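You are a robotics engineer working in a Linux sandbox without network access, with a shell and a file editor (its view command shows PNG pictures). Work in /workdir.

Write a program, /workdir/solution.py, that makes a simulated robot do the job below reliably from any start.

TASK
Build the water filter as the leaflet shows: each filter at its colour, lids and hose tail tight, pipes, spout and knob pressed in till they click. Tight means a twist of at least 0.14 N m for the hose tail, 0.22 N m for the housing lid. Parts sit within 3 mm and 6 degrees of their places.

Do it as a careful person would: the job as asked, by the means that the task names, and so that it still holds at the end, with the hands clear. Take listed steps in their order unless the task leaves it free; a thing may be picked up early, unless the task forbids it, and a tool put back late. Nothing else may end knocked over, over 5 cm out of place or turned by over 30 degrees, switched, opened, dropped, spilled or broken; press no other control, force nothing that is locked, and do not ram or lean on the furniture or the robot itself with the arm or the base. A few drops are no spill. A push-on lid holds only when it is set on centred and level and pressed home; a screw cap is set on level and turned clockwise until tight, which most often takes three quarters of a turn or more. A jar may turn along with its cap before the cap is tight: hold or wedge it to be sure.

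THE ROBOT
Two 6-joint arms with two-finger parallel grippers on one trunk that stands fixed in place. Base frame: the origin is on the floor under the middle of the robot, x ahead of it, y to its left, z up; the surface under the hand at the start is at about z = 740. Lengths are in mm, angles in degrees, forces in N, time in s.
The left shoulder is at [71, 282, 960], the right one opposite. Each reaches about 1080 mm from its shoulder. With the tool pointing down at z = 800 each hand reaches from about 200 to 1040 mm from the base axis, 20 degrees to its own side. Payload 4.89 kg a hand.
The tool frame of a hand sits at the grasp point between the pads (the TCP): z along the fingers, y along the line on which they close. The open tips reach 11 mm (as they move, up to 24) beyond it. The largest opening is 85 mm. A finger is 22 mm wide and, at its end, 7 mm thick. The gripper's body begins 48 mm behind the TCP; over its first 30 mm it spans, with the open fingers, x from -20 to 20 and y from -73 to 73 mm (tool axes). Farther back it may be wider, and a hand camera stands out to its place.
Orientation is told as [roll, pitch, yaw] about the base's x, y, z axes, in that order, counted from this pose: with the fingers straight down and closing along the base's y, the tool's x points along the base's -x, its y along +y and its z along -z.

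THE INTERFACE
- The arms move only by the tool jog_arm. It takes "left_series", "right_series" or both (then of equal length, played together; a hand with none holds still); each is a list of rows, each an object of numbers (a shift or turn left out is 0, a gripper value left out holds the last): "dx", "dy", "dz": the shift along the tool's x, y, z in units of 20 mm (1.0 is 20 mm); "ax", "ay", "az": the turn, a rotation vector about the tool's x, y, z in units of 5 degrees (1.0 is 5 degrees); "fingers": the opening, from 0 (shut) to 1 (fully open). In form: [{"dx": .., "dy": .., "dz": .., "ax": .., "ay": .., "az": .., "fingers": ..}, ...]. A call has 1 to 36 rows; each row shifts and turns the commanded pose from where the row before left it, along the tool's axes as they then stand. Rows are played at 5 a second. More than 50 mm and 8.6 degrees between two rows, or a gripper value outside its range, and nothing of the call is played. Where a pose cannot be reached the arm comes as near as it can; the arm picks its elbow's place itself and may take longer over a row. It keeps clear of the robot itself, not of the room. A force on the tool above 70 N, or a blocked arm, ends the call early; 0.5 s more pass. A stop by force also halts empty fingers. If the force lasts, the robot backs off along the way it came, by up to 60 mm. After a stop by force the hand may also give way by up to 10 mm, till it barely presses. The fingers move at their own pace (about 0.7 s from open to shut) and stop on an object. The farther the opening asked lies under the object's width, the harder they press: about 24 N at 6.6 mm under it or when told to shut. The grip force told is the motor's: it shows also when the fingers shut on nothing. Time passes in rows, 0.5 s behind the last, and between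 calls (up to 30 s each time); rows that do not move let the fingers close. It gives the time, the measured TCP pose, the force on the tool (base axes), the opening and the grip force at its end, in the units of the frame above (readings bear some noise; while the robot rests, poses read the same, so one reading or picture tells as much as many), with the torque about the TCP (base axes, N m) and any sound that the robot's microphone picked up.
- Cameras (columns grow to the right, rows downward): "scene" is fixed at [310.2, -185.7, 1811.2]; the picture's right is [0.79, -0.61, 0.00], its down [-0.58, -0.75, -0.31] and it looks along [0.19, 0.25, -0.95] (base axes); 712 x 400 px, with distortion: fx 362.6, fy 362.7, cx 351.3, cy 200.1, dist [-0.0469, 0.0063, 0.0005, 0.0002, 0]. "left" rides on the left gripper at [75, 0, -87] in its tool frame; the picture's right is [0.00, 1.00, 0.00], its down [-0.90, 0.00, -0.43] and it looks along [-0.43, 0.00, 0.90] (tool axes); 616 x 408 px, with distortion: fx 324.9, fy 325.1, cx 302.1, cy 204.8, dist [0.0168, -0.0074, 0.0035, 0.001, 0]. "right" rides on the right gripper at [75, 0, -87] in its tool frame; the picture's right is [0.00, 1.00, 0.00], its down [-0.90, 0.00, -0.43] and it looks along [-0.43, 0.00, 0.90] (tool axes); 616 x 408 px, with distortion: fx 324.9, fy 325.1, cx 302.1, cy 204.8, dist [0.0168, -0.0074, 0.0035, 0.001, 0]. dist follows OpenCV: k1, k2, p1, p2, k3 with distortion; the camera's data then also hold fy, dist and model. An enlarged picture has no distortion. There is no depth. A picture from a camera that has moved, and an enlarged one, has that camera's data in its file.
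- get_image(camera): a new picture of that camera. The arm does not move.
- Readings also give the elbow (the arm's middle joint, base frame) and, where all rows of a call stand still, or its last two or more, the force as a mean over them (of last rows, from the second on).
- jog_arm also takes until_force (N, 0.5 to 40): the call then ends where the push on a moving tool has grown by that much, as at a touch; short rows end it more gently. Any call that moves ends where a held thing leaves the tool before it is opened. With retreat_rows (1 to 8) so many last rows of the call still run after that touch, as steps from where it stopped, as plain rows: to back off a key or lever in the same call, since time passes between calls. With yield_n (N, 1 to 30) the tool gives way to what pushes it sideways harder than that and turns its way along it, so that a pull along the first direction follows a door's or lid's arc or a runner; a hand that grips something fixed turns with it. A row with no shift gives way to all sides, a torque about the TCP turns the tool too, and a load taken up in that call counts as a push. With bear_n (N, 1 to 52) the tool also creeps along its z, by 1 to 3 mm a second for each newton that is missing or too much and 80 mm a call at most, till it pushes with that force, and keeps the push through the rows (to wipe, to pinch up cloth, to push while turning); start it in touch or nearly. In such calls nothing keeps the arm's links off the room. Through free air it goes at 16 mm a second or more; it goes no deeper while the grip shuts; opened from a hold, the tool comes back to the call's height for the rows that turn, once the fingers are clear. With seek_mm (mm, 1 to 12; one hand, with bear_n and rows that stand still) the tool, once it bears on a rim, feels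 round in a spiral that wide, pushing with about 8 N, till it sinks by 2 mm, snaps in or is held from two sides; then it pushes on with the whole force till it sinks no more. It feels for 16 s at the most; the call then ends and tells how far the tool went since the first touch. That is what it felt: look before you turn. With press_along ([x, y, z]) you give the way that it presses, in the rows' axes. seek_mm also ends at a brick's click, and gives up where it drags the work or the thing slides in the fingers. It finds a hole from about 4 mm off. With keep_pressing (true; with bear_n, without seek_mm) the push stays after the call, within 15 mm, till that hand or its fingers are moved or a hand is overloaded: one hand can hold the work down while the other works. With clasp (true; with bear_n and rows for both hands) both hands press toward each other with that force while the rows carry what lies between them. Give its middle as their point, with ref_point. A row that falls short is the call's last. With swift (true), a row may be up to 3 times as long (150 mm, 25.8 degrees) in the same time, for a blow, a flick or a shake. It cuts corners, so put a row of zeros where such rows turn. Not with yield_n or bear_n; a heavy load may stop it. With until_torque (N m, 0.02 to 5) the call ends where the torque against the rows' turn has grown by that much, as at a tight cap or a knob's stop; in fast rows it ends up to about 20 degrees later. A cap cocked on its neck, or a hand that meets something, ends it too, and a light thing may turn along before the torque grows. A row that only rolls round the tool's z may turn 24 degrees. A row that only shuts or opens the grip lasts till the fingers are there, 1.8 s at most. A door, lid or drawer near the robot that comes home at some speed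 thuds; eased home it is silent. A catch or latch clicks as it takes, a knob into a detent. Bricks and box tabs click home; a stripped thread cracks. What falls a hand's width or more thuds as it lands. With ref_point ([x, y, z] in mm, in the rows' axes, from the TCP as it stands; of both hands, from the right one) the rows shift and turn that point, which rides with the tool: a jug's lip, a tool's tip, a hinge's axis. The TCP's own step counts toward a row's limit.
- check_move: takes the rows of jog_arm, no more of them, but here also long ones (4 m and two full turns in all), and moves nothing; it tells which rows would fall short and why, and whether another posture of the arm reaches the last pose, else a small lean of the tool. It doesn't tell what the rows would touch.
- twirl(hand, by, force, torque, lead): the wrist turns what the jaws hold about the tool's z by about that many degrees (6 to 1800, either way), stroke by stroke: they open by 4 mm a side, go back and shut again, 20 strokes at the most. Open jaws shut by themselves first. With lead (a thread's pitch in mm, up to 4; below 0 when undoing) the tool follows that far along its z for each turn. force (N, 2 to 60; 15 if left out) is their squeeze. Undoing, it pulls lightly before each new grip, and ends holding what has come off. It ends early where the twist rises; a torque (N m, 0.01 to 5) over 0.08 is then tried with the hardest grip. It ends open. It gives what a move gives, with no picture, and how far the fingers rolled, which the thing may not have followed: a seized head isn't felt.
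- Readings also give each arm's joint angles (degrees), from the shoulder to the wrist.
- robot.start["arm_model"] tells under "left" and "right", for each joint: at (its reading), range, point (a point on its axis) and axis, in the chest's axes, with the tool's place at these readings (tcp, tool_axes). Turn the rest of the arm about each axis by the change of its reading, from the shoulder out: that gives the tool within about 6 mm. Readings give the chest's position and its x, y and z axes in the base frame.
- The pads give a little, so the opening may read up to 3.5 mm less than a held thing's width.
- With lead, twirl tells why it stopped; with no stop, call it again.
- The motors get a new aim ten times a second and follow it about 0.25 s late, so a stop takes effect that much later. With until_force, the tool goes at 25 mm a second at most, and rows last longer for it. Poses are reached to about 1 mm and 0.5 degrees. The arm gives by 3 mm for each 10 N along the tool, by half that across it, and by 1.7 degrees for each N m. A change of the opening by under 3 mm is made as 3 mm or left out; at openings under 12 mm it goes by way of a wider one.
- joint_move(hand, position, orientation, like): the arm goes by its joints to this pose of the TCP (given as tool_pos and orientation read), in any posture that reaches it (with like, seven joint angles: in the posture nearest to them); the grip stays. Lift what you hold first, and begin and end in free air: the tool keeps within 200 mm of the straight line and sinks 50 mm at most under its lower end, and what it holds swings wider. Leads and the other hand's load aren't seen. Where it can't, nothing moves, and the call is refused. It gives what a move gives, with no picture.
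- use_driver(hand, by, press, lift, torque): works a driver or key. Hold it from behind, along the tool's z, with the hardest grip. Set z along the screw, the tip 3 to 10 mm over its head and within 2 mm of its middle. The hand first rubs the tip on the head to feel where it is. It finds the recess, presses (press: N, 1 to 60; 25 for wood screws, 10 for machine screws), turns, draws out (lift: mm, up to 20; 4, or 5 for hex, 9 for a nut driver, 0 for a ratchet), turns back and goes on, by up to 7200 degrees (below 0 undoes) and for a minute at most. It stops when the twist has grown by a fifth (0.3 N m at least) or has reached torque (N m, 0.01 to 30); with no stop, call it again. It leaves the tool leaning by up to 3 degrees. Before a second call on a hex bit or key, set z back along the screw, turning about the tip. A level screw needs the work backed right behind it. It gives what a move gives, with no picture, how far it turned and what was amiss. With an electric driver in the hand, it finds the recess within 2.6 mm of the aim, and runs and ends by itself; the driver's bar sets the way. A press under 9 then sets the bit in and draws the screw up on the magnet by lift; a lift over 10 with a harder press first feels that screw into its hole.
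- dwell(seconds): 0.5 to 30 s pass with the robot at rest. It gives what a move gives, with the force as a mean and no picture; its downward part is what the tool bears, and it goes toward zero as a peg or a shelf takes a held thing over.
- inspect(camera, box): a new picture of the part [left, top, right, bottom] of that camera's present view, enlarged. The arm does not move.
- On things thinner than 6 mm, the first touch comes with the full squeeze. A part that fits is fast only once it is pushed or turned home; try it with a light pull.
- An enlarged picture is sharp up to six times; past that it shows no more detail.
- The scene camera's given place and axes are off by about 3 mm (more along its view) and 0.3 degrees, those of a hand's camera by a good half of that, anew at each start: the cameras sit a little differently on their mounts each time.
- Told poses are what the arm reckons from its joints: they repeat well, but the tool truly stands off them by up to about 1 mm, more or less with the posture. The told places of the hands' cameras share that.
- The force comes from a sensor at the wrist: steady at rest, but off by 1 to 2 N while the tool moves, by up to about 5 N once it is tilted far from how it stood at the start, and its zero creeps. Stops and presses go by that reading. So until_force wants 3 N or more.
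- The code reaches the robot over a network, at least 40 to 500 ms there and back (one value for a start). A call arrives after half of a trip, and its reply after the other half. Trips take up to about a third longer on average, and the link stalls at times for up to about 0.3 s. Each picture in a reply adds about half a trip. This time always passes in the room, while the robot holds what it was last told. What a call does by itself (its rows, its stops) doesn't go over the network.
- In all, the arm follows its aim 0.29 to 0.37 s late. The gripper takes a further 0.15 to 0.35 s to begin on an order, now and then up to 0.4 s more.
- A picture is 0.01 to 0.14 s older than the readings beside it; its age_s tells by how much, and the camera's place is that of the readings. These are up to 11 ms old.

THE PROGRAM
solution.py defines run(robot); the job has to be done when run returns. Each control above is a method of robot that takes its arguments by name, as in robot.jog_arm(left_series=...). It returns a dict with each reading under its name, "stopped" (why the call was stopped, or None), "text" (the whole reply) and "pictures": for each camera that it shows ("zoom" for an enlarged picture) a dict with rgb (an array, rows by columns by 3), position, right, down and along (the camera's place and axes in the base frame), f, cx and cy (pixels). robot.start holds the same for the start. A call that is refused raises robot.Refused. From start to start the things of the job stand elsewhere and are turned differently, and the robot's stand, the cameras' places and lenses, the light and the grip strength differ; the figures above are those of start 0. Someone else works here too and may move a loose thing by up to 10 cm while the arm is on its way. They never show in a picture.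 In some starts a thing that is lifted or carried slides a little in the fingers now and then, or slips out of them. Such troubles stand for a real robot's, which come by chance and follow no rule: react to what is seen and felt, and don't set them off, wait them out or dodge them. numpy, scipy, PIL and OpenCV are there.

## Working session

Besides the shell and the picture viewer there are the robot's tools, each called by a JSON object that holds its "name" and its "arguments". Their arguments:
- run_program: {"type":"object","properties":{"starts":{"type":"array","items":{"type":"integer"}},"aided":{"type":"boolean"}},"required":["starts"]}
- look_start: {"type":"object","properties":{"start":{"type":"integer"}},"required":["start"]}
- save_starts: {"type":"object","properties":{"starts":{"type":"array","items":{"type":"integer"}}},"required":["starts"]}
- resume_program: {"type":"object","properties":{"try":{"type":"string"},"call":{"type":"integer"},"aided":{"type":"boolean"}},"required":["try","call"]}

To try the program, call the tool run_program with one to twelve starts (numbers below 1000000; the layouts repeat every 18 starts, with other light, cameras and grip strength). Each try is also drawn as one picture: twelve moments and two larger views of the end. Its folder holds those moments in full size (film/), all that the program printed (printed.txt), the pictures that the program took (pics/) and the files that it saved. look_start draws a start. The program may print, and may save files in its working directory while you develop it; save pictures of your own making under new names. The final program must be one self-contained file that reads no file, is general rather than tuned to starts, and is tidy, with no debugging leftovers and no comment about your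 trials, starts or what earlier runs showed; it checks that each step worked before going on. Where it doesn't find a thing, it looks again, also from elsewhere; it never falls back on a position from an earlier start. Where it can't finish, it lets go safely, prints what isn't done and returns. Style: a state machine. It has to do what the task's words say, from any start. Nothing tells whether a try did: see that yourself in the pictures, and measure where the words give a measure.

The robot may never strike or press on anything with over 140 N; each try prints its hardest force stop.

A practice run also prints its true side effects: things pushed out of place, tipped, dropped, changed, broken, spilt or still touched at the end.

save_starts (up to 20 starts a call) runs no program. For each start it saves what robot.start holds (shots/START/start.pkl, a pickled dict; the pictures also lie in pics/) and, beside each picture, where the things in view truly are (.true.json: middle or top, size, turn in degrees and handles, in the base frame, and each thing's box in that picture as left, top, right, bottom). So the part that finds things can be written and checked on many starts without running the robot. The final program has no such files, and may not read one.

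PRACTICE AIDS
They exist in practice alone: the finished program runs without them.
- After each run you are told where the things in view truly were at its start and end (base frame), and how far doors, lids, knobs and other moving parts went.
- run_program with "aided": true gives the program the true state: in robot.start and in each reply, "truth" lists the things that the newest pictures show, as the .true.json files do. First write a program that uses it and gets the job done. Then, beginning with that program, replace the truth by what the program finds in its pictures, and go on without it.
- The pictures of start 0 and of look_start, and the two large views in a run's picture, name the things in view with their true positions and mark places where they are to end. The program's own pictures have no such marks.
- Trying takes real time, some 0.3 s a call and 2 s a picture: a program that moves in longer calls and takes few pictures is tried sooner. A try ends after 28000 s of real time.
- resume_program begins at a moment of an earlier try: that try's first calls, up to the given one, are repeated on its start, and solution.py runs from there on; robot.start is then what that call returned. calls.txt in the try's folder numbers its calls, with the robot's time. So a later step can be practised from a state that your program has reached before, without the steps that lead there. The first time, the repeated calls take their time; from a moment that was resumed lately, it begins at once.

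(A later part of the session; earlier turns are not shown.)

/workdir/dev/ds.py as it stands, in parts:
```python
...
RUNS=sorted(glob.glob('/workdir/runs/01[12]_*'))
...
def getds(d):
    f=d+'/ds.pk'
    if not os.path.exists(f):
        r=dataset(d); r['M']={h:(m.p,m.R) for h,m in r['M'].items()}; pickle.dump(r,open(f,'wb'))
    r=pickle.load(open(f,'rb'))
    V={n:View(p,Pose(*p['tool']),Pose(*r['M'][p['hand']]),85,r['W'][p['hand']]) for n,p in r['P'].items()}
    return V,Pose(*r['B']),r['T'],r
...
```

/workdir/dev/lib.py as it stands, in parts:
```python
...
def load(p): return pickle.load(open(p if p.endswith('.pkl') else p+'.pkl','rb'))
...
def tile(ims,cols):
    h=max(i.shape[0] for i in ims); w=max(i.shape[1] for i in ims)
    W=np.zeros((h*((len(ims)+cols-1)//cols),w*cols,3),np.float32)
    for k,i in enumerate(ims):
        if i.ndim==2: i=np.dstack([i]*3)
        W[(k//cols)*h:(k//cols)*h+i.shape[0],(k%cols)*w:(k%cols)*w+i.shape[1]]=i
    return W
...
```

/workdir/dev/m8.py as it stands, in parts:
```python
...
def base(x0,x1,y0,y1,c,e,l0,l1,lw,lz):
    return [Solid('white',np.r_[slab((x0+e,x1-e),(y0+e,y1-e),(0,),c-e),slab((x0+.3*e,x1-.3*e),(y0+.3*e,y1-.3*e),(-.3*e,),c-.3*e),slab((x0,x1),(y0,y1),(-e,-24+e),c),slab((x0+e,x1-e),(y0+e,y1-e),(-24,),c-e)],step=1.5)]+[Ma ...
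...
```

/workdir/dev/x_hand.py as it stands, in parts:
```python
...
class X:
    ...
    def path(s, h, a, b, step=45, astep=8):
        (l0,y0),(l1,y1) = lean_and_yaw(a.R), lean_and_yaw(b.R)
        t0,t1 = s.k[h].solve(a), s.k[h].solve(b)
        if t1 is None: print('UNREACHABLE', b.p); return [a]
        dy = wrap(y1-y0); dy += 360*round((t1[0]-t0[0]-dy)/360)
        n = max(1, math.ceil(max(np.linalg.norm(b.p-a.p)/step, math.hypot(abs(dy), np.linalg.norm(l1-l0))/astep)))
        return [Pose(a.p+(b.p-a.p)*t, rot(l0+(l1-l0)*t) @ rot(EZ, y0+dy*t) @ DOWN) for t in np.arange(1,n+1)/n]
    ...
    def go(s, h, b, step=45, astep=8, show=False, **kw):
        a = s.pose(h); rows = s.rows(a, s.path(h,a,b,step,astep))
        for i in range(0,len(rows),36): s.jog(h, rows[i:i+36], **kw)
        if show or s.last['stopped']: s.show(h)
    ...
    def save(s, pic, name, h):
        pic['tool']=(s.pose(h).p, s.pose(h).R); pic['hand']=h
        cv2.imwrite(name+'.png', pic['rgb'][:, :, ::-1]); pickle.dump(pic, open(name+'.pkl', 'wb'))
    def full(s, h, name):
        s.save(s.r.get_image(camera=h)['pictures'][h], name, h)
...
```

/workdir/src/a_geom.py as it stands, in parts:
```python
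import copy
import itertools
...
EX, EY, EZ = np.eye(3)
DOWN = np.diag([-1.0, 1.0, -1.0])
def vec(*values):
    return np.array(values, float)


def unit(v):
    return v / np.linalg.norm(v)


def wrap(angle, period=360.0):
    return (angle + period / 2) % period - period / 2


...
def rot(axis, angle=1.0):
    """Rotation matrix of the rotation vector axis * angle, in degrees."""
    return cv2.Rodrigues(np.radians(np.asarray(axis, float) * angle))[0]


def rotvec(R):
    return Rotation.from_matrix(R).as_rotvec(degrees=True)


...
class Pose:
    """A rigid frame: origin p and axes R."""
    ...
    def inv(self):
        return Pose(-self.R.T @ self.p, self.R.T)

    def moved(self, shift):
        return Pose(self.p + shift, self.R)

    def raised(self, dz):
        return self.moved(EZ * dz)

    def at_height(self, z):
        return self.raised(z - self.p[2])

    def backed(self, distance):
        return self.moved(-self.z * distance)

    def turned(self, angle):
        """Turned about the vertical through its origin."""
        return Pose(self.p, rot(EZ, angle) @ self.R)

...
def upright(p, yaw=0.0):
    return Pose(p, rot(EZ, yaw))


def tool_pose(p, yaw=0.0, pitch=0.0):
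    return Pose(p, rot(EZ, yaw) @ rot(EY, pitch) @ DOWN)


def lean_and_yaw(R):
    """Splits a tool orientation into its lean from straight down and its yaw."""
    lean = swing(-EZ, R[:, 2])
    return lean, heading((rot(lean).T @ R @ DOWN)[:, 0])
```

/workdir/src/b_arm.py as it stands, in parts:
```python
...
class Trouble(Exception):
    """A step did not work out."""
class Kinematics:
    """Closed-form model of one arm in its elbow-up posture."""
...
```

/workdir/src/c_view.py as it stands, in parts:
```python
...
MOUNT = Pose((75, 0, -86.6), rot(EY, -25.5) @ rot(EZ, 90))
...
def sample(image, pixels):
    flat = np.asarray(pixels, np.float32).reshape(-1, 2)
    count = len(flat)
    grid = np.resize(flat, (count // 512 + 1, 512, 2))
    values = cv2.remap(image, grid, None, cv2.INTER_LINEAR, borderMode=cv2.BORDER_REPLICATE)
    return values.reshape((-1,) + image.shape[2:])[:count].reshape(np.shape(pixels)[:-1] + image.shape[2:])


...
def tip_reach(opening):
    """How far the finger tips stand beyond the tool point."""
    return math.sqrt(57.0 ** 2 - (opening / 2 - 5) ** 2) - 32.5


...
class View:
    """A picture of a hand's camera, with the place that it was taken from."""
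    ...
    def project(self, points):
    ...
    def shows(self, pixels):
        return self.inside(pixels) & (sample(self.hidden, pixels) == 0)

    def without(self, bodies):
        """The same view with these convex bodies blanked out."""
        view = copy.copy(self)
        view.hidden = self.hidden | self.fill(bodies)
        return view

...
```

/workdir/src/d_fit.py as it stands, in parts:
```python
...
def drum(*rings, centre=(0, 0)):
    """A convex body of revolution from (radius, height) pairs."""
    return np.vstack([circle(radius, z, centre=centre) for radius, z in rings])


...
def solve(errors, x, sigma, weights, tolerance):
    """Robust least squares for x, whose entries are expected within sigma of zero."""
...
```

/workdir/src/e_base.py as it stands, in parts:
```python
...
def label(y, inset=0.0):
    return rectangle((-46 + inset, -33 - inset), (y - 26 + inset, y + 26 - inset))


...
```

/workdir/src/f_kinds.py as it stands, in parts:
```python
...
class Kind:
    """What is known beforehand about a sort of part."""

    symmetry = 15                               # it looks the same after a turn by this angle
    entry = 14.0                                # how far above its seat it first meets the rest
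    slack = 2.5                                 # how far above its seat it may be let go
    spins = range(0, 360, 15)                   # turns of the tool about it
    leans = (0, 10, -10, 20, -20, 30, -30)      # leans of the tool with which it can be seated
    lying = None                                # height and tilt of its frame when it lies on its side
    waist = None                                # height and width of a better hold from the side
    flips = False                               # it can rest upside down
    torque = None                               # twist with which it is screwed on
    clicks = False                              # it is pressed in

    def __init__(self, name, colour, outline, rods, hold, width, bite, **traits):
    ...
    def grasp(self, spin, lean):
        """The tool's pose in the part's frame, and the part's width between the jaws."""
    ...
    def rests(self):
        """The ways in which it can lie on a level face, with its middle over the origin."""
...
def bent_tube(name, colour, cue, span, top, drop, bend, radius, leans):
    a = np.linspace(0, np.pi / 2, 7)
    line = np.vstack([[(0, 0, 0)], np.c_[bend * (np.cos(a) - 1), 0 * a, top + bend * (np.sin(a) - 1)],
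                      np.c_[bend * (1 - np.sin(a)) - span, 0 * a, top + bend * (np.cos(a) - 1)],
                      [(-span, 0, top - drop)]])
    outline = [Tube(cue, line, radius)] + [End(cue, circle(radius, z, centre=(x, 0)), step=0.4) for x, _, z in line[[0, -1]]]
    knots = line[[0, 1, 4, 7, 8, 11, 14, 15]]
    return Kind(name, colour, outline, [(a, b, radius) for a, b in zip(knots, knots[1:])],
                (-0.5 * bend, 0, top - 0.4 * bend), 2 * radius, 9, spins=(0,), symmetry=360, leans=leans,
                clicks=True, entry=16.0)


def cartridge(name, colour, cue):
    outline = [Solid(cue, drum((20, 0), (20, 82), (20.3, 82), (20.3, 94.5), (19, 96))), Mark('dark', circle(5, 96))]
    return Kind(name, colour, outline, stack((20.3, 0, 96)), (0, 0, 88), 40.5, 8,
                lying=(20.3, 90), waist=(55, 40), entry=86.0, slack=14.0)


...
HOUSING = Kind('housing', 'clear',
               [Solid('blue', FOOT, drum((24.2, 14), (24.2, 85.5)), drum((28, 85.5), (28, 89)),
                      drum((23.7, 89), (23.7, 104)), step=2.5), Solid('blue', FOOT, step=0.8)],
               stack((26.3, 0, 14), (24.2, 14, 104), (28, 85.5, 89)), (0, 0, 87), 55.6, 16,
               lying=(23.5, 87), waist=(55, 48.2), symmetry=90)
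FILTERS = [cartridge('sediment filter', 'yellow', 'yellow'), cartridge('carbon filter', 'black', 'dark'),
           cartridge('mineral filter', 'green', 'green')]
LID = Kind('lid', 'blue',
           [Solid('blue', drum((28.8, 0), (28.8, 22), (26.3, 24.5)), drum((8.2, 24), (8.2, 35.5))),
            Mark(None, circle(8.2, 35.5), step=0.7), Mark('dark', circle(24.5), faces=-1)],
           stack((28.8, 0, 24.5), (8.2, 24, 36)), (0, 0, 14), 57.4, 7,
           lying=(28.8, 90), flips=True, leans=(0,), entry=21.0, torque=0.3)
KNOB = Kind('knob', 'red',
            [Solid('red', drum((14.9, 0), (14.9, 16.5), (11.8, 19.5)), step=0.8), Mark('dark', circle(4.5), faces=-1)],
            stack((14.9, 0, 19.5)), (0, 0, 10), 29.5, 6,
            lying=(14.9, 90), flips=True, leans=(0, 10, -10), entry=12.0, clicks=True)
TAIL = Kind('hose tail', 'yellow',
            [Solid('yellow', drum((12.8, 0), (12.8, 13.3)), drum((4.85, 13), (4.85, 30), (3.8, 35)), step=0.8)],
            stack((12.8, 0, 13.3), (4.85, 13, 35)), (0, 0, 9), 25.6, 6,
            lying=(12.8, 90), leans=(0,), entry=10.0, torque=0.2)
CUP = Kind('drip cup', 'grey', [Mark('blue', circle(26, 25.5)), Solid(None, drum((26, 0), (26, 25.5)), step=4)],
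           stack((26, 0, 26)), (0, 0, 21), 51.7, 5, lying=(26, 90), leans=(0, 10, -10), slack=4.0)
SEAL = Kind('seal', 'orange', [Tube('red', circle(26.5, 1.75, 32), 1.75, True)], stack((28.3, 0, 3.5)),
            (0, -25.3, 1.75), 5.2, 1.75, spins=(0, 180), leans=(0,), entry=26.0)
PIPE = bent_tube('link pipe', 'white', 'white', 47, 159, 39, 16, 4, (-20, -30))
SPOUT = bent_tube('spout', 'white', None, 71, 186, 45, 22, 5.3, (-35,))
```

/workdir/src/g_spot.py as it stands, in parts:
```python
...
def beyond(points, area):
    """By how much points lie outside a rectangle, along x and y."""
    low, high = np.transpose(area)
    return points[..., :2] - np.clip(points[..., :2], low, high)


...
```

View /workdir/dev/v.png

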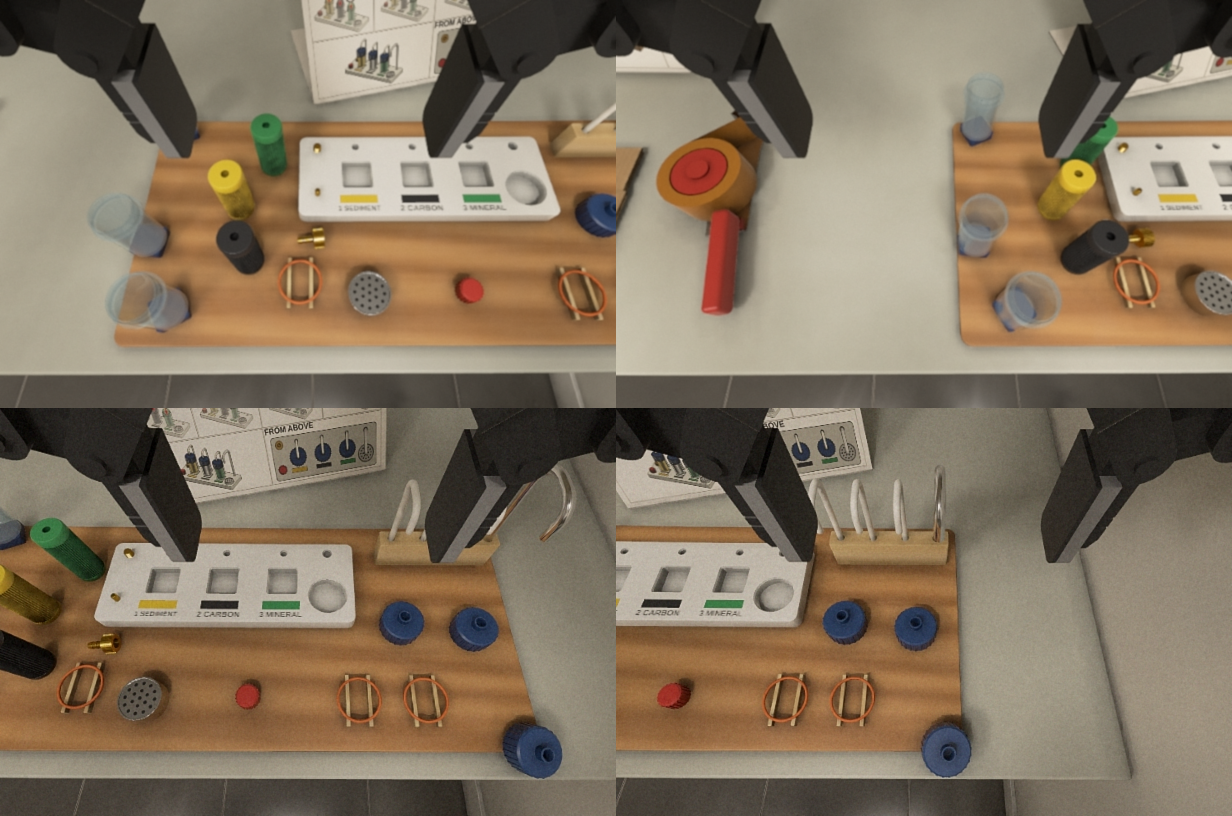

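```bash
cd /workdir; python3 - <<'E'
import pickle,numpy as np
s=pickle.load(open('shots/0/start.pkl','rb'))
for k,v in s.items():
    if k in('pictures',): print(k,{a:list(b.keys()) for a,b in v.items()})
    elif k=='arm_model': print(v['left']['range'], v['left']['tcp'])
    else: print(k, str(v)[:200])
exec(open('dev/lib.py').read())
print(vars(Kinematics(s['arm_model']['left'],np.array(s['chest position']))))
E
tail -30 runs/010_start18/printed.txt | cut -c1-420; head -20 runs/010_start18/calls.txt | cut -c1-200
```

```text
stopped None
text time: 0.0
left_tool_pos: [651.1, 330.8, 1098.6]
left_orientation: [0.0, 0.0, 0.0]
left_wrist_force: [0.0, 0.0, 0.0]
left_moment: [0.0, 0.0, 0.0]
left_opening: 85.3
left_finger_force: 0.0
left_joint an
time 0.0
left_tool_pos [651.1, 330.8, 1098.6]
left_orientation [0.0, 0.0, 0.0]
left_wrist_force [0.0, 0.0, 0.0]
left_moment [0.0, 0.0, 0.0]
left_opening 85.3
left_finger_force 0.0
left_joint angles [-4.4, 12.5, 0.0, 82.5, 95.1, 90.0, -4.4]
left_elbow [152.0, 420.1, 1374.9]
right_tool_pos [662.3, -356.6, 1039.8]
right_orientation [-0.2, 0.1, 0.0]
right_wrist_force [0.0, 0.0, 0.0]
right_moment [0.0, 0.0, 0.0]
right_opening 85.3
right_finger_force 0.0
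right_joint angles [-6.7, 14.9, 0.0, 88.2, 103.1, 90.2, -6.7]
right_elbow [168.9, -426.0, 1370.8]
chest position [0.0, 0.2, 960.0]
chest axes [[1.0, 0.0004, 0.0], [-0.0004, 1.0, 0.0], [0.0, 0.0, 1.0]]
pictures {'scene': ['position', 'right', 'down', 'along', 'f', 'cx', 'cy', 'fy', 'dist', 'model', 'age_s', 'rgb'], 'right': ['position', 'right', 'down', 'along', 'f', 'cx', 'cy', 'fy', 'dist', 'model', 'age_s', 'rgb'], 'left': ['position', 'right', 'down', 'along', 'f', 'cx', 'cy', 'fy', 'dist', 'model', 'age_s', 'rgb']}
[[-170.0, 170.0], [-95.0, 112.0], [0.0, 0.0], [2.0, 164.0], [-66.0, 273.0], [-170.0, 170.0], [-175.0, 175.0]] [651.1, 330.5, 138.6]
{'origin': array([ 60. , 420.2, 960. ]), 'upper': np.float64(424.9634721139755), 'fore': np.float64(391.93503270228393), 'link': np.float64(100.08134901545807), 'offset': np.float64(-133.99930999999998), 'length': np.float64(242.06549)}
fingers rolled: 1.0
strokes: 2
stopped: the twist at the wrist rose to the torque asked for
r 213.0 [631.1, 104.9, 883.5] [0.1, -0.8, 32.5] F [0.1, -0.3, -0.1] M [0.04, 0.01, -0.01] op 72.0 0.0 the twist at the wrist rose to the torque asked for {'fingers rolled': 1.0, 'strokes': 2} 
time: 213.0
left_tool_pos: [500.7, 449.8, 1081.6]
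left_orientation: [0.0, 0.2, -0.1]
left_wrist_force: [0.0, 0.0, 0.7]
left_mean force: [-0.24, -0.15, 0.48]
left_moment: [0.0, 0.02, 0.0]
left_opening: 12.8
left_finger_force: 0.0
left_joint angles: [-21.5, -8.9, 0.0, 107.1, 98.0, 90.0, -21.6]
left_elbow: [1.0, 389.0, 1379.9]
right_tool_pos: [631.1, 104.9, 883.5]
right_orientation: [0.1, -0.8, 32.5]
right_wrist_force: [0.1, -0.3, -0.1]
right_mean force: [0.16, -0.16, -0.21]
right_moment: [0.04, 0.01, -0.01]
right_opening: 72.0
right_finger_force: 0.0
right_joint angles: [32.6, 44.0, 0.0, 67.2, 112.0, 89.9, 0.1]
right_elbow: [305.3, -255.0, 1266.0]
chest position: [-0.2, -0.2, 959.9]
chest axes: [[1.0, 0.0, 0.0], [0.0, 1.0, 0.0], [0.0, 0.0, 1.0]]
fingers rolled: 1.0
strokes: 2
stopped: the twist at the wrist rose to the torque asked for
pipe
r 234.0 [659.0, -220.3, 923.7] [-0.3, -1.1, -0.4] F [0.2, 0.0, 0.1] M [0.01, 0.02, -0.01] op 8.0 38.9   
1 1.6 s jog_arm
2 3.8 s jog_arm
3 5.3 s jog_arm
4 6.9 s jog_arm
5 8.1 s jog_arm
6 9.5 s jog_arm
7 11.8 s jog_arm
8 13.1 s jog_arm
9 14.7 s jog_arm
10 16.9 s jog_arm
11 18.6 s jog_arm
12 19.7 s jog_arm
13 23.4 s jog_arm
14 24.9 s jog_arm
15 26.1 s jog_arm
16 27.5 s jog_arm
17 28.9 s jog_arm
18 31.5 s jog_arm
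19 33.1 s jog_arm
20 34.7 s jog_arm
```

```bash
cd /workdir; sed -i 's/^import copy$/import copy\nimport functools/' src/a_geom.py
cat > src/h_room.py <<'E'


# ---------------------------------------------------------------- keeping clear

FAR = 3000
FURNITURE = np.array([((-255, FAR), (-FAR, FAR), (-FAR, TABLE)), (*BOARD_AREA, (TABLE, BOARD)),
                      ((-FAR, FAR), (-FAR, -622), (-FAR, FAR)), ((-FAR, FAR), (640, FAR), (TABLE, 90)),
                      *(np.c_[body.min(0), body.max(0)] for body in (BASE_BODY, RACK_BODY))], float)
LEAFLET = ((138, FAR), (-400, 260), (TABLE, 316))
FITTINGS = [(vec(*site, BOARD), vec(*site, RAIL_TOP - 1), 38) for site in RAIL_SITES]
FITTINGS += [(vec(*site, 0), vec(*site, 12), 6) for site in (STUD, SHAFT)]


def beads(a, b, radius, count):
    return np.c_[np.linspace(a, b, count), np.full(count, float(radius))]


@functools.lru_cache(None)
def gripper_spheres(opening):
    """Spheres (x, y, z, radius) in the tool's frame that bound the gripper and its camera."""
    half, tip = opening / 2, tip_reach(opening)
    finger = np.vstack([*(beads((x, half + 4, tip - 4), (x, half + 4, tip - 39), 4, 6) for x in (-7, 0, 7)),
                        *(beads((-11, y, tip), (11, y, tip), 0, 5) for y in (half, half + 7)),
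                        [(0, half + 7, tip - 16, 6), (0, half + 10, tip - 27, 9), (0, half + 15, tip - 38, 11)],
                        *(beads((x, half + 24, tip - 51), (x, 60, -80), 11, 4) for x in (-5, 5)),
                        *(beads((x, half + 8, tip - 46), (x, 13, -77), 8, 4) for x in (-12, 12))])
    return np.vstack([finger, finger * (1, -1, 1, 1), beads((0, -18, -68), (0, 18, -68), 20, 3),
                      beads((-38, 0, -92), (52, 0, -95), 20, 5), beads((0, 0, -108), (0, 0, -215), 46, 5),
                      *(beads((x, -12, -99), (x, 12, -99), 19, 2) for x in (72, 86))])


def arm_spheres(joints, tool):
    elbow, fore, knee, wrist = joints
    return np.vstack([beads(elbow, fore, 54, 9), beads(fore + 22 * unit(fore - knee), knee, 54, 5),
                      beads(knee + 22 * unit(knee - wrist), wrist, 54, 4), [(*(wrist - 22 * tool.z), 54)]])


def box_distance(points, boxes):
    over = np.abs(points[:, None] - np.mean(boxes, 2)) - np.diff(boxes)[..., 0] / 2
    return np.linalg.norm(np.maximum(over, 0), axis=2) + np.minimum(over.max(2), 0)


class Part:
    """A part and where it is."""

    def __init__(self, kind, pose):
        self.kind, self.pose = kind, pose

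    @property
    def middle(self):
        return self.pose(self.kind.middle)

    @property
    def bodies(self):
        return [self.pose(body) for body in self.kind.bodies]

    @property
    def rods(self):
        return [(self.pose(a), self.pose(b), radius) for a, b, radius in self.kind.rods]


class Room:
    """Everything that a hand has to keep clear of."""

    def __init__(self, base, rods):
        self.base, self.to_base = base, base.inv()
        rods = FITTINGS + [(self.to_base(a), self.to_base(b), radius) for a, b, radius in rods]
        a, b, self.radius = (np.array(column) for column in zip(*rods))
        self.centre, self.half = (a + b) / 2, np.linalg.norm(b - a, axis=1) / 2
        self.axis = (b - a) / self.half[:, None] / 2

    def gaps(self, spheres):
        """The least distance of the spheres from anything at all, and from the parts alone."""
        points, size = self.to_base(spheres[:, :3]), spheres[:, 3:]
        along = points @ self.axis.T - (self.centre * self.axis).sum(1)
        square = (points ** 2).sum(1)[:, None] - 2 * points @ self.centre.T + (self.centre ** 2).sum(1)
        out, past = np.sqrt(np.maximum(square - along ** 2, 0)) - self.radius, np.abs(along) - self.half
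        rods = np.hypot(np.maximum(out, 0), np.maximum(past, 0)) + np.minimum(np.maximum(out, past), 0) - size
        leaflet = box_distance(points - np.outer(points[:, 2], EX) / 4, np.array([LEAFLET])) - size
        return (min(rods.min(), leaflet.min(), (box_distance(points, FURNITURE) - size).min()),
                rods[:, len(FITTINGS):].min(initial=FAR))
E
cat > src/i_hand.py <<'E'


# ---------------------------------------------------------------- the hands

TURN_LIMIT = 168        # of the wrist
CEILING = 95            # height over the base above which nothing loose stands
STILL = [{}] * 3


class Hand:
    """One arm with its gripper and its camera."""

    def __init__(self, robot, side):
        self.robot, self.side = robot, side
        self.arm = Kinematics(robot.start['arm_model'][side], vec(*robot.start['chest position']))
        self.home = tool_pose((330, 450 if side == 'left' else -400, 1100))
        self.mount, self.white = MOUNT, np.zeros(3)
        self.load, self.width = None, 0.0       # the part held, with its pose in the tool's frame
        self.read(robot.start)
        self.tare = self.force

    def read(self, reply):
        turn = Rotation.from_euler('xyz', reply[self.side + '_orientation'], degrees=True)
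        self.pose = Pose(reply[self.side + '_tool_pos'], turn.as_matrix() @ DOWN)
        self.opening, self.force = reply[self.side + '_opening'], vec(*reply[self.side + '_wrist_force'])
        self.stopped, self.heard = reply['stopped'] or '', str(reply.get('heard', ''))

    @property
    def held(self):
        return Part(self.load.kind, self.pose * self.load.pose)

    @property
    def push(self):
        """The force on the tool since its last guarded move began."""
        return self.force - self.tare

    def jog(self, rows, **options):
        self.read(self.robot.jog_arm(**{self.side + '_series': rows}, **options))
        if self.load and self.opening < max(self.width - 7, self.width / 2):
            name, self.load = self.load.kind.name, None
            raise Trouble(f'the {name} is not between the fingers')

    def follow(self, poses, **options):
        rows = []
        for a, b in zip([self.pose] + poses, poses):
            change = a.inv() * b
            rows.append(dict(zip(('dx', 'dy', 'dz', 'ax', 'ay', 'az'), np.r_[change.p / 20, rotvec(change.R) / 5].tolist())))
        for first in range(0, len(rows), 36):
            self.jog(rows[first:first + 36], **options)
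            if self.stopped:
                break

    def between(self, a, b, step):
        """Poses on the straight way from a to b, turning the way that the wrist can."""
        (lean, yaw), (last_lean, last_yaw) = lean_and_yaw(a.R), lean_and_yaw(b.R)
        turn, ends = wrap(last_yaw - yaw), [self.arm.solve(pose) for pose in (a, b)]
        if all(ends):
            turn += 360 * round((ends[1][0] - ends[0][0] - turn) / 360)
        angle = math.hypot(turn, np.linalg.norm(last_lean - lean))
        count = max(1, math.ceil(max(np.linalg.norm(b.p - a.p) / step, angle / min(step, 7.5))))
        return [Pose(a.p + (b.p - a.p) * t, rot(lean + (last_lean - lean) * t) @ rot(EZ, yaw + turn * t) @ DOWN)
                for t in np.arange(1, count + 1) / count]

    def move(self, goal, step=20):
        self.follow(self.between(self.pose, goal, step))

    def feel(self, goal, force, step=2.5):
        """Moves straight on until the push has grown by `force`. Tells whether it did."""
        self.tare = self.force
        self.follow(self.between(self.pose, goal, step), until_force=force)
        return bool(self.stopped)

    def relax(self):
        """Gives way until the arm is no longer sprung against what it touches."""
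        if np.linalg.norm(self.push) > 3:
            self.move(self.pose.moved(0.15 * (self.push + self.pose.z * (self.push @ self.pose.z))), 5)

    def open(self, opening):
        self.load = None
        if abs(opening - self.opening) > 1.5:
            self.jog([{'fingers': min(opening / 85, 1.0)}])

    def shut(self):
        self.jog([{'fingers': 0.0}])

    def picture(self):
        return self.robot.get_image(camera=self.side)['pictures'][self.side]

    def view(self, picture=None, tool=None):
        return View(picture or self.picture(), tool or self.pose, self.mount, self.opening, self.white)

    def spheres(self, tool, opening, load=None):
        """Spheres round the arm, the gripper and its load at a pose; None where that is out of reach."""
        solution = self.arm.solve(tool)
        if not solution or abs(solution[0]) > TURN_LIMIT:
            return None
        near = gripper_spheres(round(opening))
        if load:
            near = np.r_[near, np.c_[load.pose(load.kind.skin), np.full(len(load.kind.skin), 5.0)]]
        return np.r_[np.c_[tool(near[:, :3]), near[:, 3]], arm_spheres(solution[1], tool)]

    def rods(self):
        """The forearm and the gripper where they wait while the other hand works."""
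        joints = [*self.arm.solve(self.home)[1], self.home.p]
        return [(a, b, 80) for a, b in zip(joints, joints[1:])]

    def route(self, room, start, goal, opening, load=None):
        """The corners of a clear way: straight up, across, and straight down. None if there is none."""
        across = [start] + self.between(start, goal, 15)
        tips = np.r_[gripper_spheres(round(opening))[:, :3], load.pose(load.kind.skin) if load else np.zeros((0, 3))]
        level = room.base.p[2] + CEILING - min((tips @ pose.R[2]).min() for pose in across)
        for height in level + np.arange(0, 200, 25):
            way = []
            for pose in across:
                tries = np.arange(max(height, pose.p[2]), min(start.p[2], goal.p[2]) - 60, -10)
                pose = next((pose.at_height(z) for z in tries if self.arm.solve(pose.at_height(z))), pose)
                spheres = self.spheres(pose, opening, load)
                if spheres is None:
                    return None
                anything, parts = room.gaps(spheres)
                if anything < 0 or parts < 8:
                    break
                way.append(pose)
            else:
                return way
        return None

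    def travel(self, room, goal):
        way = self.route(room, self.pose, goal, self.opening, self.load)
        if not way:
            raise Trouble(f'the {self.side} hand finds no clear way')
        step = 32 if self.load else 46
        poses = self.between(self.pose, way[0], step) + [way[0]] * (way[0].p[2] > self.pose.p[2] + 5)
        for pose, following in zip(way[1:], way[2:] + [None]):
            if not following or len(self.between(poses[-1], following, step)) > 1:
                poses += self.between(poses[-1], pose, step)
        if way[-1].p[2] > goal.p[2] + 5:
            poses += [way[-1]] * 2
        self.follow(poses + self.between(way[-1], goal, step))
        if np.linalg.norm(self.pose.p - goal.p) > 6 or np.linalg.norm(rotvec(self.pose.R.T @ goal.R)) > 3:
            raise Trouble(f'the {self.side} hand did not arrive: {self.stopped or "it fell short"}')
E
cat > src/j_plan.py <<'E'


# ---------------------------------------------------------------- planning

STANDOFF = 70           # how far behind a hold the hand stops to look
HOVER = 9               # how far above its first touch a part is held to aim it
LEANS = (0, *(sign * lean for lean in (10, 20, 30, 45, 55, 70, 90, 110, 135) for sign in (1, -1)))


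class Step:
    """A place in the filter that wants a part."""

    def __init__(self, kind, x, y, z):
        self.kind, self.seat = kind, Pose((x, y, z))
        self.done, self.failures = False, 0


def leaflet_steps(filters):
    steps = [Step(CUP, *CUP_WELL, POCKET), Step(KNOB, *SHAFT, 1), Step(TAIL, *STUD, 1)]
    for kinds, x, z in (([HOUSING] * 3, 0, POCKET), (filters, 0, 4), ([SEAL] * 3, 0, 76), ([LID] * 3, 0, 79.3),
                        ([PIPE] * 3, PIPE_HOLE, -16)):
        steps += [Step(kind, x, y, z) for kind, y in zip(kinds, STATIONS)]
    return steps + [Step(SPOUT, *SPOUT_HOLE, -16)]


class Move:
    """One way to take a part and to put it down, in its seat or aside."""

    def __init__(self, cost, hand, part, spin, lean, goal=None, drop=0.0, step=None):
        self.cost, self.hand, self.part, self.spin, self.lean = cost, hand, part, spin, lean
        self.goal, self.drop, self.step = goal, drop, step
        self.grasp, self.width = part.kind.grasp(spin, lean)
        self.opening = self.width + min(14, 1.7 * self.width)

    def to(self, cost, goal, drop, step=None):
        return Move(self.cost + cost, self.hand, self.part, self.spin, self.lean, goal, drop, step)

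    @property
    def hover(self):
        return self.goal.raised(max(self.part.kind.entry if self.step else 8, self.drop) + HOVER)


class Bench:
    """What is known about the work, and the moves that can be made in it."""

    def __init__(self, hands):
        self.hands, self.base = hands, None
        self.loose, self.steps = [], []
        self.failed = []        # (hand, kind, tool pose) of holds that did not work

    def seat(self, step):
        return self.base * step.seat

    def parts(self, without=()):
        seated = [Part(step.kind, self.seat(step)) for step in self.steps if step.done]
        return seated + [part for part in self.loose if part not in without]

    def room(self, hand, without=()):
        rods = [rod for part in self.parts(without) for rod in part.rods]
        return Room(self.base, rods + [rod for other in self.hands if other is not hand for rod in other.rods()])

    def access(self, room, hand, tool, opening, high=None):
        """What it costs to work at a pose of the tool; None where that can't be done."""
        if tool.z[2] > -0.45 or abs(tool.R[2, 1]) > 0.4:
            return None
        spheres = []
        for pose in (tool.backed(STANDOFF), tool, tool.backed(20), tool.raised(high or 30)):
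            spheres.append(hand.spheres(pose, opening))
            if spheres[-1] is None:
                return None
        anything, parts = room.gaps(np.vstack(spheres))
        if anything < 0.4 or parts < 1:
            return None
        tilt, turn = 180 - tool.tilt, hand.arm.solve(tool)[0]
        return tilt / 8 + (turn / 110) ** 2 + max(0, 16 - parts) ** 2 / 25 + (hand.pose.p[0] < hand.home.p[0] + 5)

    def picks(self, part, leans, without=()):
        found = []
        for hand in self.hands:
            room = self.room(hand, (part, *without))
            for spin, lean in itertools.product(part.kind.spins, leans):
                move = Move(0, hand, part, spin, lean)
                tool = part.pose * move.grasp
                move.cost = self.access(room, hand, tool.raised(part.kind is SEAL), move.opening)
                if move.cost is not None:
                    move.cost += 5 * sum(who is hand and np.linalg.norm(tool.p - pose.p) < 30
                                         and np.linalg.norm(rotvec(tool.R.T @ pose.R)) < 20 for who, pose in self.failed)
                    found.append(move)
        return sorted(found, key=lambda move: move.cost)

    def place(self, room, move, goal, seating):
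        """The cost of putting a part down, and how far above its goal it has to be let go."""
        kind, hand = move.part.kind, move.hand
        for drop in np.arange(kind.drop if seating else 0, (kind.drop if seating else 0) + 3, 1.25):
            tool = goal.raised(drop) * move.grasp
            cost = self.access(room, hand, tool, move.opening, seating and max(kind.entry - drop, 0) + HOVER)
            if cost is None:
                continue
            if seating and kind.torque:
                fingers = gripper_spheres(round(move.width + 9))
                sweep = [np.c_[tool.turned(yaw)(fingers[:, :3]), fingers[:, 3]] for yaw in range(0, 360, 15)]
                if hand.arm.solve(tool)[0] < 125 - TURN_LIMIT or room.gaps(np.vstack(sweep))[0] < 0.4:
                    return None
            return cost + drop - (kind.drop if seating else 0), drop
        return None

    def first_clear(self, moves, without=()):
        """The cheapest of the moves for which the way from the pick to the goal is clear."""
        for move in sorted(moves, key=lambda move: move.cost)[:25]:
            room, load = self.room(move.hand, (move.part, *without)), Part(move.part.kind, move.grasp.inv())
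            start = move.part.pose.raised(move.part.kind.lift) * move.grasp
            if move.hand.route(room, start, move.hover * move.grasp, move.width, load):
                return move
        return None

    def direct(self, part, step, without=()):
        """The best move that takes a standing part straight to its seat."""
        if part.pose.tilt > 25:
            return None
        rooms = {hand: self.room(hand, (part, *without)) for hand in self.hands}
        places, moves = {}, []
        for pick in self.picks(part, part.kind.leans, without):
            for turn in range(0, 360, part.kind.symmetry):
                goal, key = self.seat(step) * upright((0, 0, 0), turn), (pick.hand, pick.lean, (pick.spin + turn) % 360)
                if key not in places:
                    places[key] = self.place(rooms[pick.hand], pick, goal, True)
                if places[key]:
                    moves.append(pick.to(places[key][0], goal, places[key][1], step))
        return self.first_clear(moves, without)

    def free_spots(self, part, avoid=()):
        """Places on the board with room for a part, the roomiest first and no two close together."""
        room, rated = self.room(self.hands[0], (part,)), []
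        (x0, x1), (y0, y1) = BOARD_AREA
        for x, y in itertools.product(np.arange(x0 + 40, x1 - 40, 15), np.arange(y0 + 50, y1 - 40, 15)):
            point = self.base(vec(x, y, BOARD))
            anything, parts = room.gaps(np.array([(*point + EZ * z, 0) for z in (4, 40, 80)]))
            edge = min(np.linalg.norm(beyond(vec(x, y, 0), np.c_[body.min(0), body.max(0)][:2])) for body in (BASE_BODY, RACK_BODY))
            gap = min(parts, 2 * edge - 20, *(np.hypot(x - a, y - b) - 25 for a, b in RAIL_SITES)) - part.kind.radius
            if anything > 0 and gap > 12 and all(np.linalg.norm((point - other)[:2]) > 140 for other in avoid):
                rated.append((min(gap, 60) - np.hypot(x + 140, y) / 15, point))
        spots = []
        for _, point in sorted(rated, key=lambda entry: -entry[0]):
            if all(np.linalg.norm(point - other) > 50 for other in spots):
                spots.append(point)
        return spots[:6]

    def aside(self, part, picks, tilt, useful=lambda part: True, avoid=()):
        """The best move that puts a part on a free spot, standing (tilt 0) or lying, so that it is of use there."""
        kind = part.kind
        rest = next((rest for rest in kind.rests() if abs(rest.tilt - tilt) < 10), None)
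        rooms = {hand: self.room(hand, (part,)) for hand in self.hands}
        for point in self.free_spots(part, avoid) if rest else ():
            moves = []
            for pick, yaw in itertools.product(picks, range(0, 360, 30)):
                for roll in (0, 180) if tilt else (0,):
                    goal = Pose(point, self.base.R) * upright((0, 0, 0), yaw) * rest * upright((0, 0, 0), roll - pick.spin)
                    place = self.place(rooms[pick.hand], pick, goal, False)
                    if place:
                        moves.append(pick.to(place[0], goal, place[1]))
            for _ in range(3 if tilt else 1):
                move = self.first_clear(moves)
                if not move:
                    break
                index = self.loose.index(part)
                self.loose[index] = Part(kind, move.goal)
                good = useful(self.loose[index])
                self.loose[index] = part
                if good:
                    return move
                moves = [other for other in moves if other.goal.z @ move.goal.z < 0.7]
        return None

    def relay(self, part, tilt, useful=lambda part: True, avoid=()):
        picks = [pick for pick in self.picks(part, LEANS) if abs(abs(pick.lean) - tilt) < 60]
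        picks.sort(key=lambda pick: pick.cost + abs(abs(pick.lean) - tilt) / 8)
        return self.aside(part, picks[:10], tilt, useful, avoid)

    def next_move(self, step):
        """The next move towards filling a step: straight there, by way of a free spot, or making room."""
        parts = sorted((part for part in self.loose if part.kind is step.kind), key=lambda part: part.pose.tilt)
        moves = list(filter(None, (self.direct(part, step) for part in parts)))
        if moves:
            return min(moves, key=lambda move: move.cost)
        if step.kind in (PIPE, SPOUT):
            return None
        for part in parts:
            others = [other for other in self.loose if other is not part and other.kind not in (PIPE, SPOUT)]
            blocked = self.direct(part, step, others)
            if blocked:
                sites = part.middle, self.seat(step).p
                for other in sorted(others, key=lambda other: min(np.linalg.norm(other.middle - site) for site in sites))[:4]:
                    move = self.direct(part, step, [other]) and self.relay(other, 0, avoid=sites)
                    if move:
                        return move
            ready = lambda part: self.direct(part, step, [other for other in others if np.linalg.norm(other.middle - self.seat(step).p) < 130])
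            move = (self.relay(part, 0, ready) or self.relay(part, 90, lambda part: self.relay(part, 0)))
            if move:
                return move
        return None
E
python3 - <<'E'
import re
s=open('/workdir/src/f_kinds.py').read()
s=s.replace("    slack = 2.5                                 # how far above its seat it may be let go\n","    drop = 0.0                                  # how far above its seat it is let go\n    lift = 30.0                                 # how far it is lifted before it is carried off\n")
s=s.replace("entry=86.0, slack=14.0","entry=86.0, drop=7.5").replace("leans=(0, 10, -10), slack=4.0","leans=(0, 10, -10)")
s=s.replace("leans=(0,), entry=26.0)","leans=(0,), drop=25.5)").replace("clicks=True, entry=16.0)","clicks=True, entry=16.0, lift=52.0)")
open('/workdir/src/f_kinds.py','w').write(s)
E
cat > dev/t3.py <<'E'
exec(open('/workdir/dev/ds.py').read().rsplit("if __name__",1)[0])
class Rb: start=pickle.load(open('/workdir/shots/0/start.pkl','rb'))
def getloose(d):
    V,B,T,r=getds(d); f=d+'/loose.pk'; KS=FILTERS+[LID,KNOB,TAIL,SEAL,CUP,HOUSING]
    if not os.path.exists(f):
        fixed=[B(label(y,-2)) for y in STATIONS]+[B(drum((7,0),(7,13),centre=c)) for c in (STUD,SHAFT)]
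        vs=[v.without(fixed) for v in V.values()]; F=[]
        for i,k in enumerate(KS):
            for p,s in spot(vs,B,k,3 if k in (LID,SEAL,HOUSING) else 1):
                F.append((i,p.p,p.R)); vs=[v.without([p(b) for b in k.bodies]) for v in vs]
        pickle.dump(F,open(f,'wb'))
    L=[Part(KS[i],Pose(p,R)) for i,p,R in pickle.load(open(f,'rb'))]
    L+=[Part(SPOUT if i==3 else PIPE,B*Pose((*h,-21))) for i,h in enumerate(RACK_HOLES)]
    return B,L
def simulate(B,L,tag=''):
    hands=[Hand(Rb,'left'),Hand(Rb,'right')]
    for h in hands: h.pose=h.home
    b=Bench(hands); b.base=B; b.loose=L; b.steps=leaflet_steps(FILTERS); out=[]; t0=time.time()
    for st in b.steps:
        for n in range(6):
            t=time.time(); m=b.next_move(st)
            if not m: out.append(f'NONE[{st.kind.name}]'); break
            h=m.hand
            for o in hands:
                if o is not h and o.pose is not o.home:
                    if not o.route(b.room(o),o.pose,o.home,60): out.append('NOPARK')
                    o.pose=o.home
            if not h.route(b.room(h),h.pose,(m.part.pose*m.grasp).backed(STANDOFF),m.opening): out.append('NOWAY')
            h.pose=(m.goal.raised(m.drop)*m.grasp).backed(STANDOFF)
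            out.append(f"{'' if m.step else '~'}{m.part.kind.name.split()[0][:4]}:{h.side[0]}{m.lean if m.lean else ''}"+(f"c{m.cost:.0f}" if m.cost>6 else '')+(f"T{m.goal.tilt:.0f}" if m.goal.tilt>5 else '')+(f"({time.time()-t:.0f}s)" if time.time()-t>3 else ''))
            if m.step: b.loose.remove(m.part); break
            m.part.pose=m.goal
        st.done=True
    print(tag,B.p[:2].round(),f'{time.time()-t0:.0f}s',*out,flush=True)
if __name__=='__main__':
    for d in RUNS:
        if len(sys.argv)>1 and not any(d.endswith('start'+a) for a in sys.argv[1:]): continue
        simulate(*getloose(d),d[-8:])
E
OMP_NUM_THREADS=1 python3 dev/t3.py 19 20
```

```text
_start19 [629. -80.] 12s drip:l knob:l ~hose:l-55c13 ~mine:l hose:l hous:l hous:l NONE[housing] sedi:l carb:l mine:l seal:lc8 seal:lc9 seal:lc10 lid:r lid:r lid:r link:r-20 link:r-20 NONE[link pipe] spou:r-35c9
_start20 [831.  22.] 10s drip:r knob:l NONE[hose tail] hous:l hous:l hous:l-10 sedi:l carb:l mine:l-10c8 seal:lc8 seal:lc9 seal:rc10 ~lid:r lid:l ~lid:r lid:l lid:r link:r-20 link:r-20 NONE[link pipe] spou:r-35c9
```

```bash
cd /workdir; cat > dev/t4.py <<'E'
exec(open('/workdir/dev/t3.py').read().rsplit("if __name__",1)[0])
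def mk(n):
    B,L=getloose([d for d in RUNS if d.endswith('start%d'%n)][0])
    hands=[Hand(Rb,'left'),Hand(Rb,'right')]
    for h in hands: h.pose=h.home
    b=Bench(hands); b.base=B; b.loose=L; b.steps=leaflet_steps(FILTERS); return b
def why(b,h,tool,op,without):
    room=b.room(h,without); out=[]
    for pose in (tool.backed(STANDOFF), tool, tool.backed(20), tool.raised(30)):
        s=h.spheres(pose,op)
        if s is None: out.append('X'); continue
        g=np.array([room.gaps(x[None])[0] for x in s]); k=g.argmin()
        out.append(f"{g[k]:.1f}@{pose.inv()(s[k,:3]).round().astype(int).tolist()}r{s[k,3]:.0f}")
    return out
if __name__=='__main__':
    b=mk(19)
    for p in b.loose:
        if p.kind is PIPE:
            for lean in (-20,-30):
                m=Move(0,b.hands[1],p,0,lean); print(why(b,m.hand,p.pose*m.grasp,m.opening,[p]))
    p=[p for p in b.loose if p.kind is HOUSING and p.pose.tilt>45][0]
    print(p.middle.round(),p.pose.z.round(2),[(m.hand.side,m.spin,m.lean,round(m.cost,1)) for m in b.picks(p,LEANS)])
    for spin in (0,180):
        for lean in (45,-45,55,-55,90,-90):
            m=Move(0,b.hands[0],p,spin,lean); t=p.pose*m.grasp
            if t.z[2]<0: print(spin,lean,why(b,m.hand,t,m.opening,[p]))
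    print([b.base.inv()(s).round().tolist() for s in b.free_spots(p)])
    b=mk(20); p=[p for p in b.loose if p.kind is TAIL][0]
    print(p.middle.round(),p.pose.z.round(2),[(m.hand.side,m.spin,m.lean,round(m.cost,1)) for m in b.picks(p,LEANS)])
    for spin in (0,180):
        for lean in (45,-45,55,-55,90,-90):
            m=Move(0,b.hands[0],p,spin,lean); t=p.pose*m.grasp
            if t.z[2]<0: print(spin,lean,why(b,m.hand,t,m.opening,[p]))
    print([b.base.inv()(s).round().tolist() for s in b.free_spots(p)])
E
OMP_NUM_THREADS=1 python3 dev/t4.py
```

```text
['51.8@[11, -18, 24]r0', '14.1@[0, -26, -14]r11', '23.5@[7, -15, 20]r4', '26.3@[11, -18, 24]r0']
['48.7@[11, -18, 24]r0', '12.6@[0, -26, -14]r11', '22.9@[0, -18, 8]r6', '26.1@[11, -18, 24]r0']
['51.8@[11, -18, 24]r0', '14.1@[0, -26, -14]r11', '23.5@[7, -15, 20]r4', '26.3@[11, 18, 24]r0']
['48.7@[11, 18, 24]r0', '12.6@[0, 26, -14]r11', '22.9@[0, -18, 8]r6', '26.1@[11, -18, 24]r0']
['29.4@[11, -18, 24]r0', '-4.4@[5, -35, -27]r11', '7.5@[0, -26, -14]r11', '15.2@[0, -21, -3]r9']
['26.1@[11, -18, 24]r0', '-5.3@[5, -35, -27]r11', '4.8@[5, -35, -27]r11', '13.4@[0, -26, -14]r11']
[843. 229. 764.] [0.99 0.13 0.05] []
0 -45 ['X', 'X', 'X', 'X']
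0 -55 ['X', 'X', 'X', 'X']
0 -90 ['-23.0@[5, -60, -80]r11', '-22.4@[5, -60, -80]r11', '-22.6@[5, -60, -80]r11', '-22.4@[5, -60, -80]r11']
180 45 ['X', 'X', 'X', 'X']
180 55 ['X', 'X', 'X', 'X']
180 90 ['X', 'X', 'X', 'X']
[[13.0, 330.0, -24.0], [-107.0, -45.0, -24.0], [58.0, 300.0, -24.0], [-107.0, 90.0, -24.0], [-182.0, -30.0, -24.0], [-17.0, -225.0, -24.0]]
[736. 173. 763.] [-0.19  0.98  0.  ] []
0 -45 ['-10.5@[-12, 28, -24]r8', '-38.2@[0, 0, -108]r46', '-24.1@[0, 0, -108]r46', '-20.4@[-38, 0, -92]r20']
0 -55 ['-2.5@[-12, 28, -24]r8', '-29.3@[-38, 0, -92]r20', '-16.2@[-38, 0, -92]r20', '-2.6@[-38, 0, -92]r20']
0 -90 ['53.5@[11, -27, 22]r0', '-1.5@[0, -27, 6]r6', '8.2@[11, -27, 22]r0', '18.2@[11, -27, 22]r0']
180 45 ['-10.5@[12, -28, -24]r8', '-38.2@[0, 0, -108]r46', '-24.1@[0, 0, -108]r46', '-12.8@[30, 0, -94]r20']
180 55 ['-2.5@[12, -28, -24]r8', '-25.9@[30, 0, -94]r20', '-10.4@[52, 0, -95]r20', '-8.2@[52, 0, -95]r20']
180 90 ['53.5@[-11, 27, 22]r0', '-1.5@[0, 27, 6]r6', '8.2@[-11, 27, 22]r0', '18.2@[-11, 27, 22]r0']
[[-107.0, 15.0, -24.0], [-107.0, -105.0, -24.0], [-2.0, 330.0, -24.0], [-107.0, -45.0, -24.0], [-182.0, -105.0, -24.0], [-182.0, 0.0, -24.0]]
```

```bash
cd /workdir; cat > dev/t5.py <<'E'
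exec(open('/workdir/dev/ds.py').read().rsplit("if __name__",1)[0])
ims=[]
for d in RUNS:
    V,B,T,r=getds(d)
    X,Y=np.meshgrid(np.arange(500,-60,-2.5),np.arange(600,-480,-2.5),indexing='ij')
    im=np.zeros(X.shape+(3,),np.float32)
    for n in ('R2','R0','L3','L0','L2','B0')[::1]:
        v=V[n]; uv=v.project(B(np.dstack([X,Y,np.full_like(X,TABLE)]))); ok=v.shows(uv)&((im.sum(2)==0))
        im[ok]=np.exp(sample(v.log,uv))[ok]*210
    for y in (260,-400): im[:,int((600-y)/2.5)]=(255,0,0)
    im[int((500-130)/2.5)]=(255,0,0)
    cv2.putText(im,d[-8:],(5,20),0,.6,(255,255,0),2); ims.append(im)
save(tile(ims,3))
E
python3 dev/t5.py
```

```text
(no output)
```

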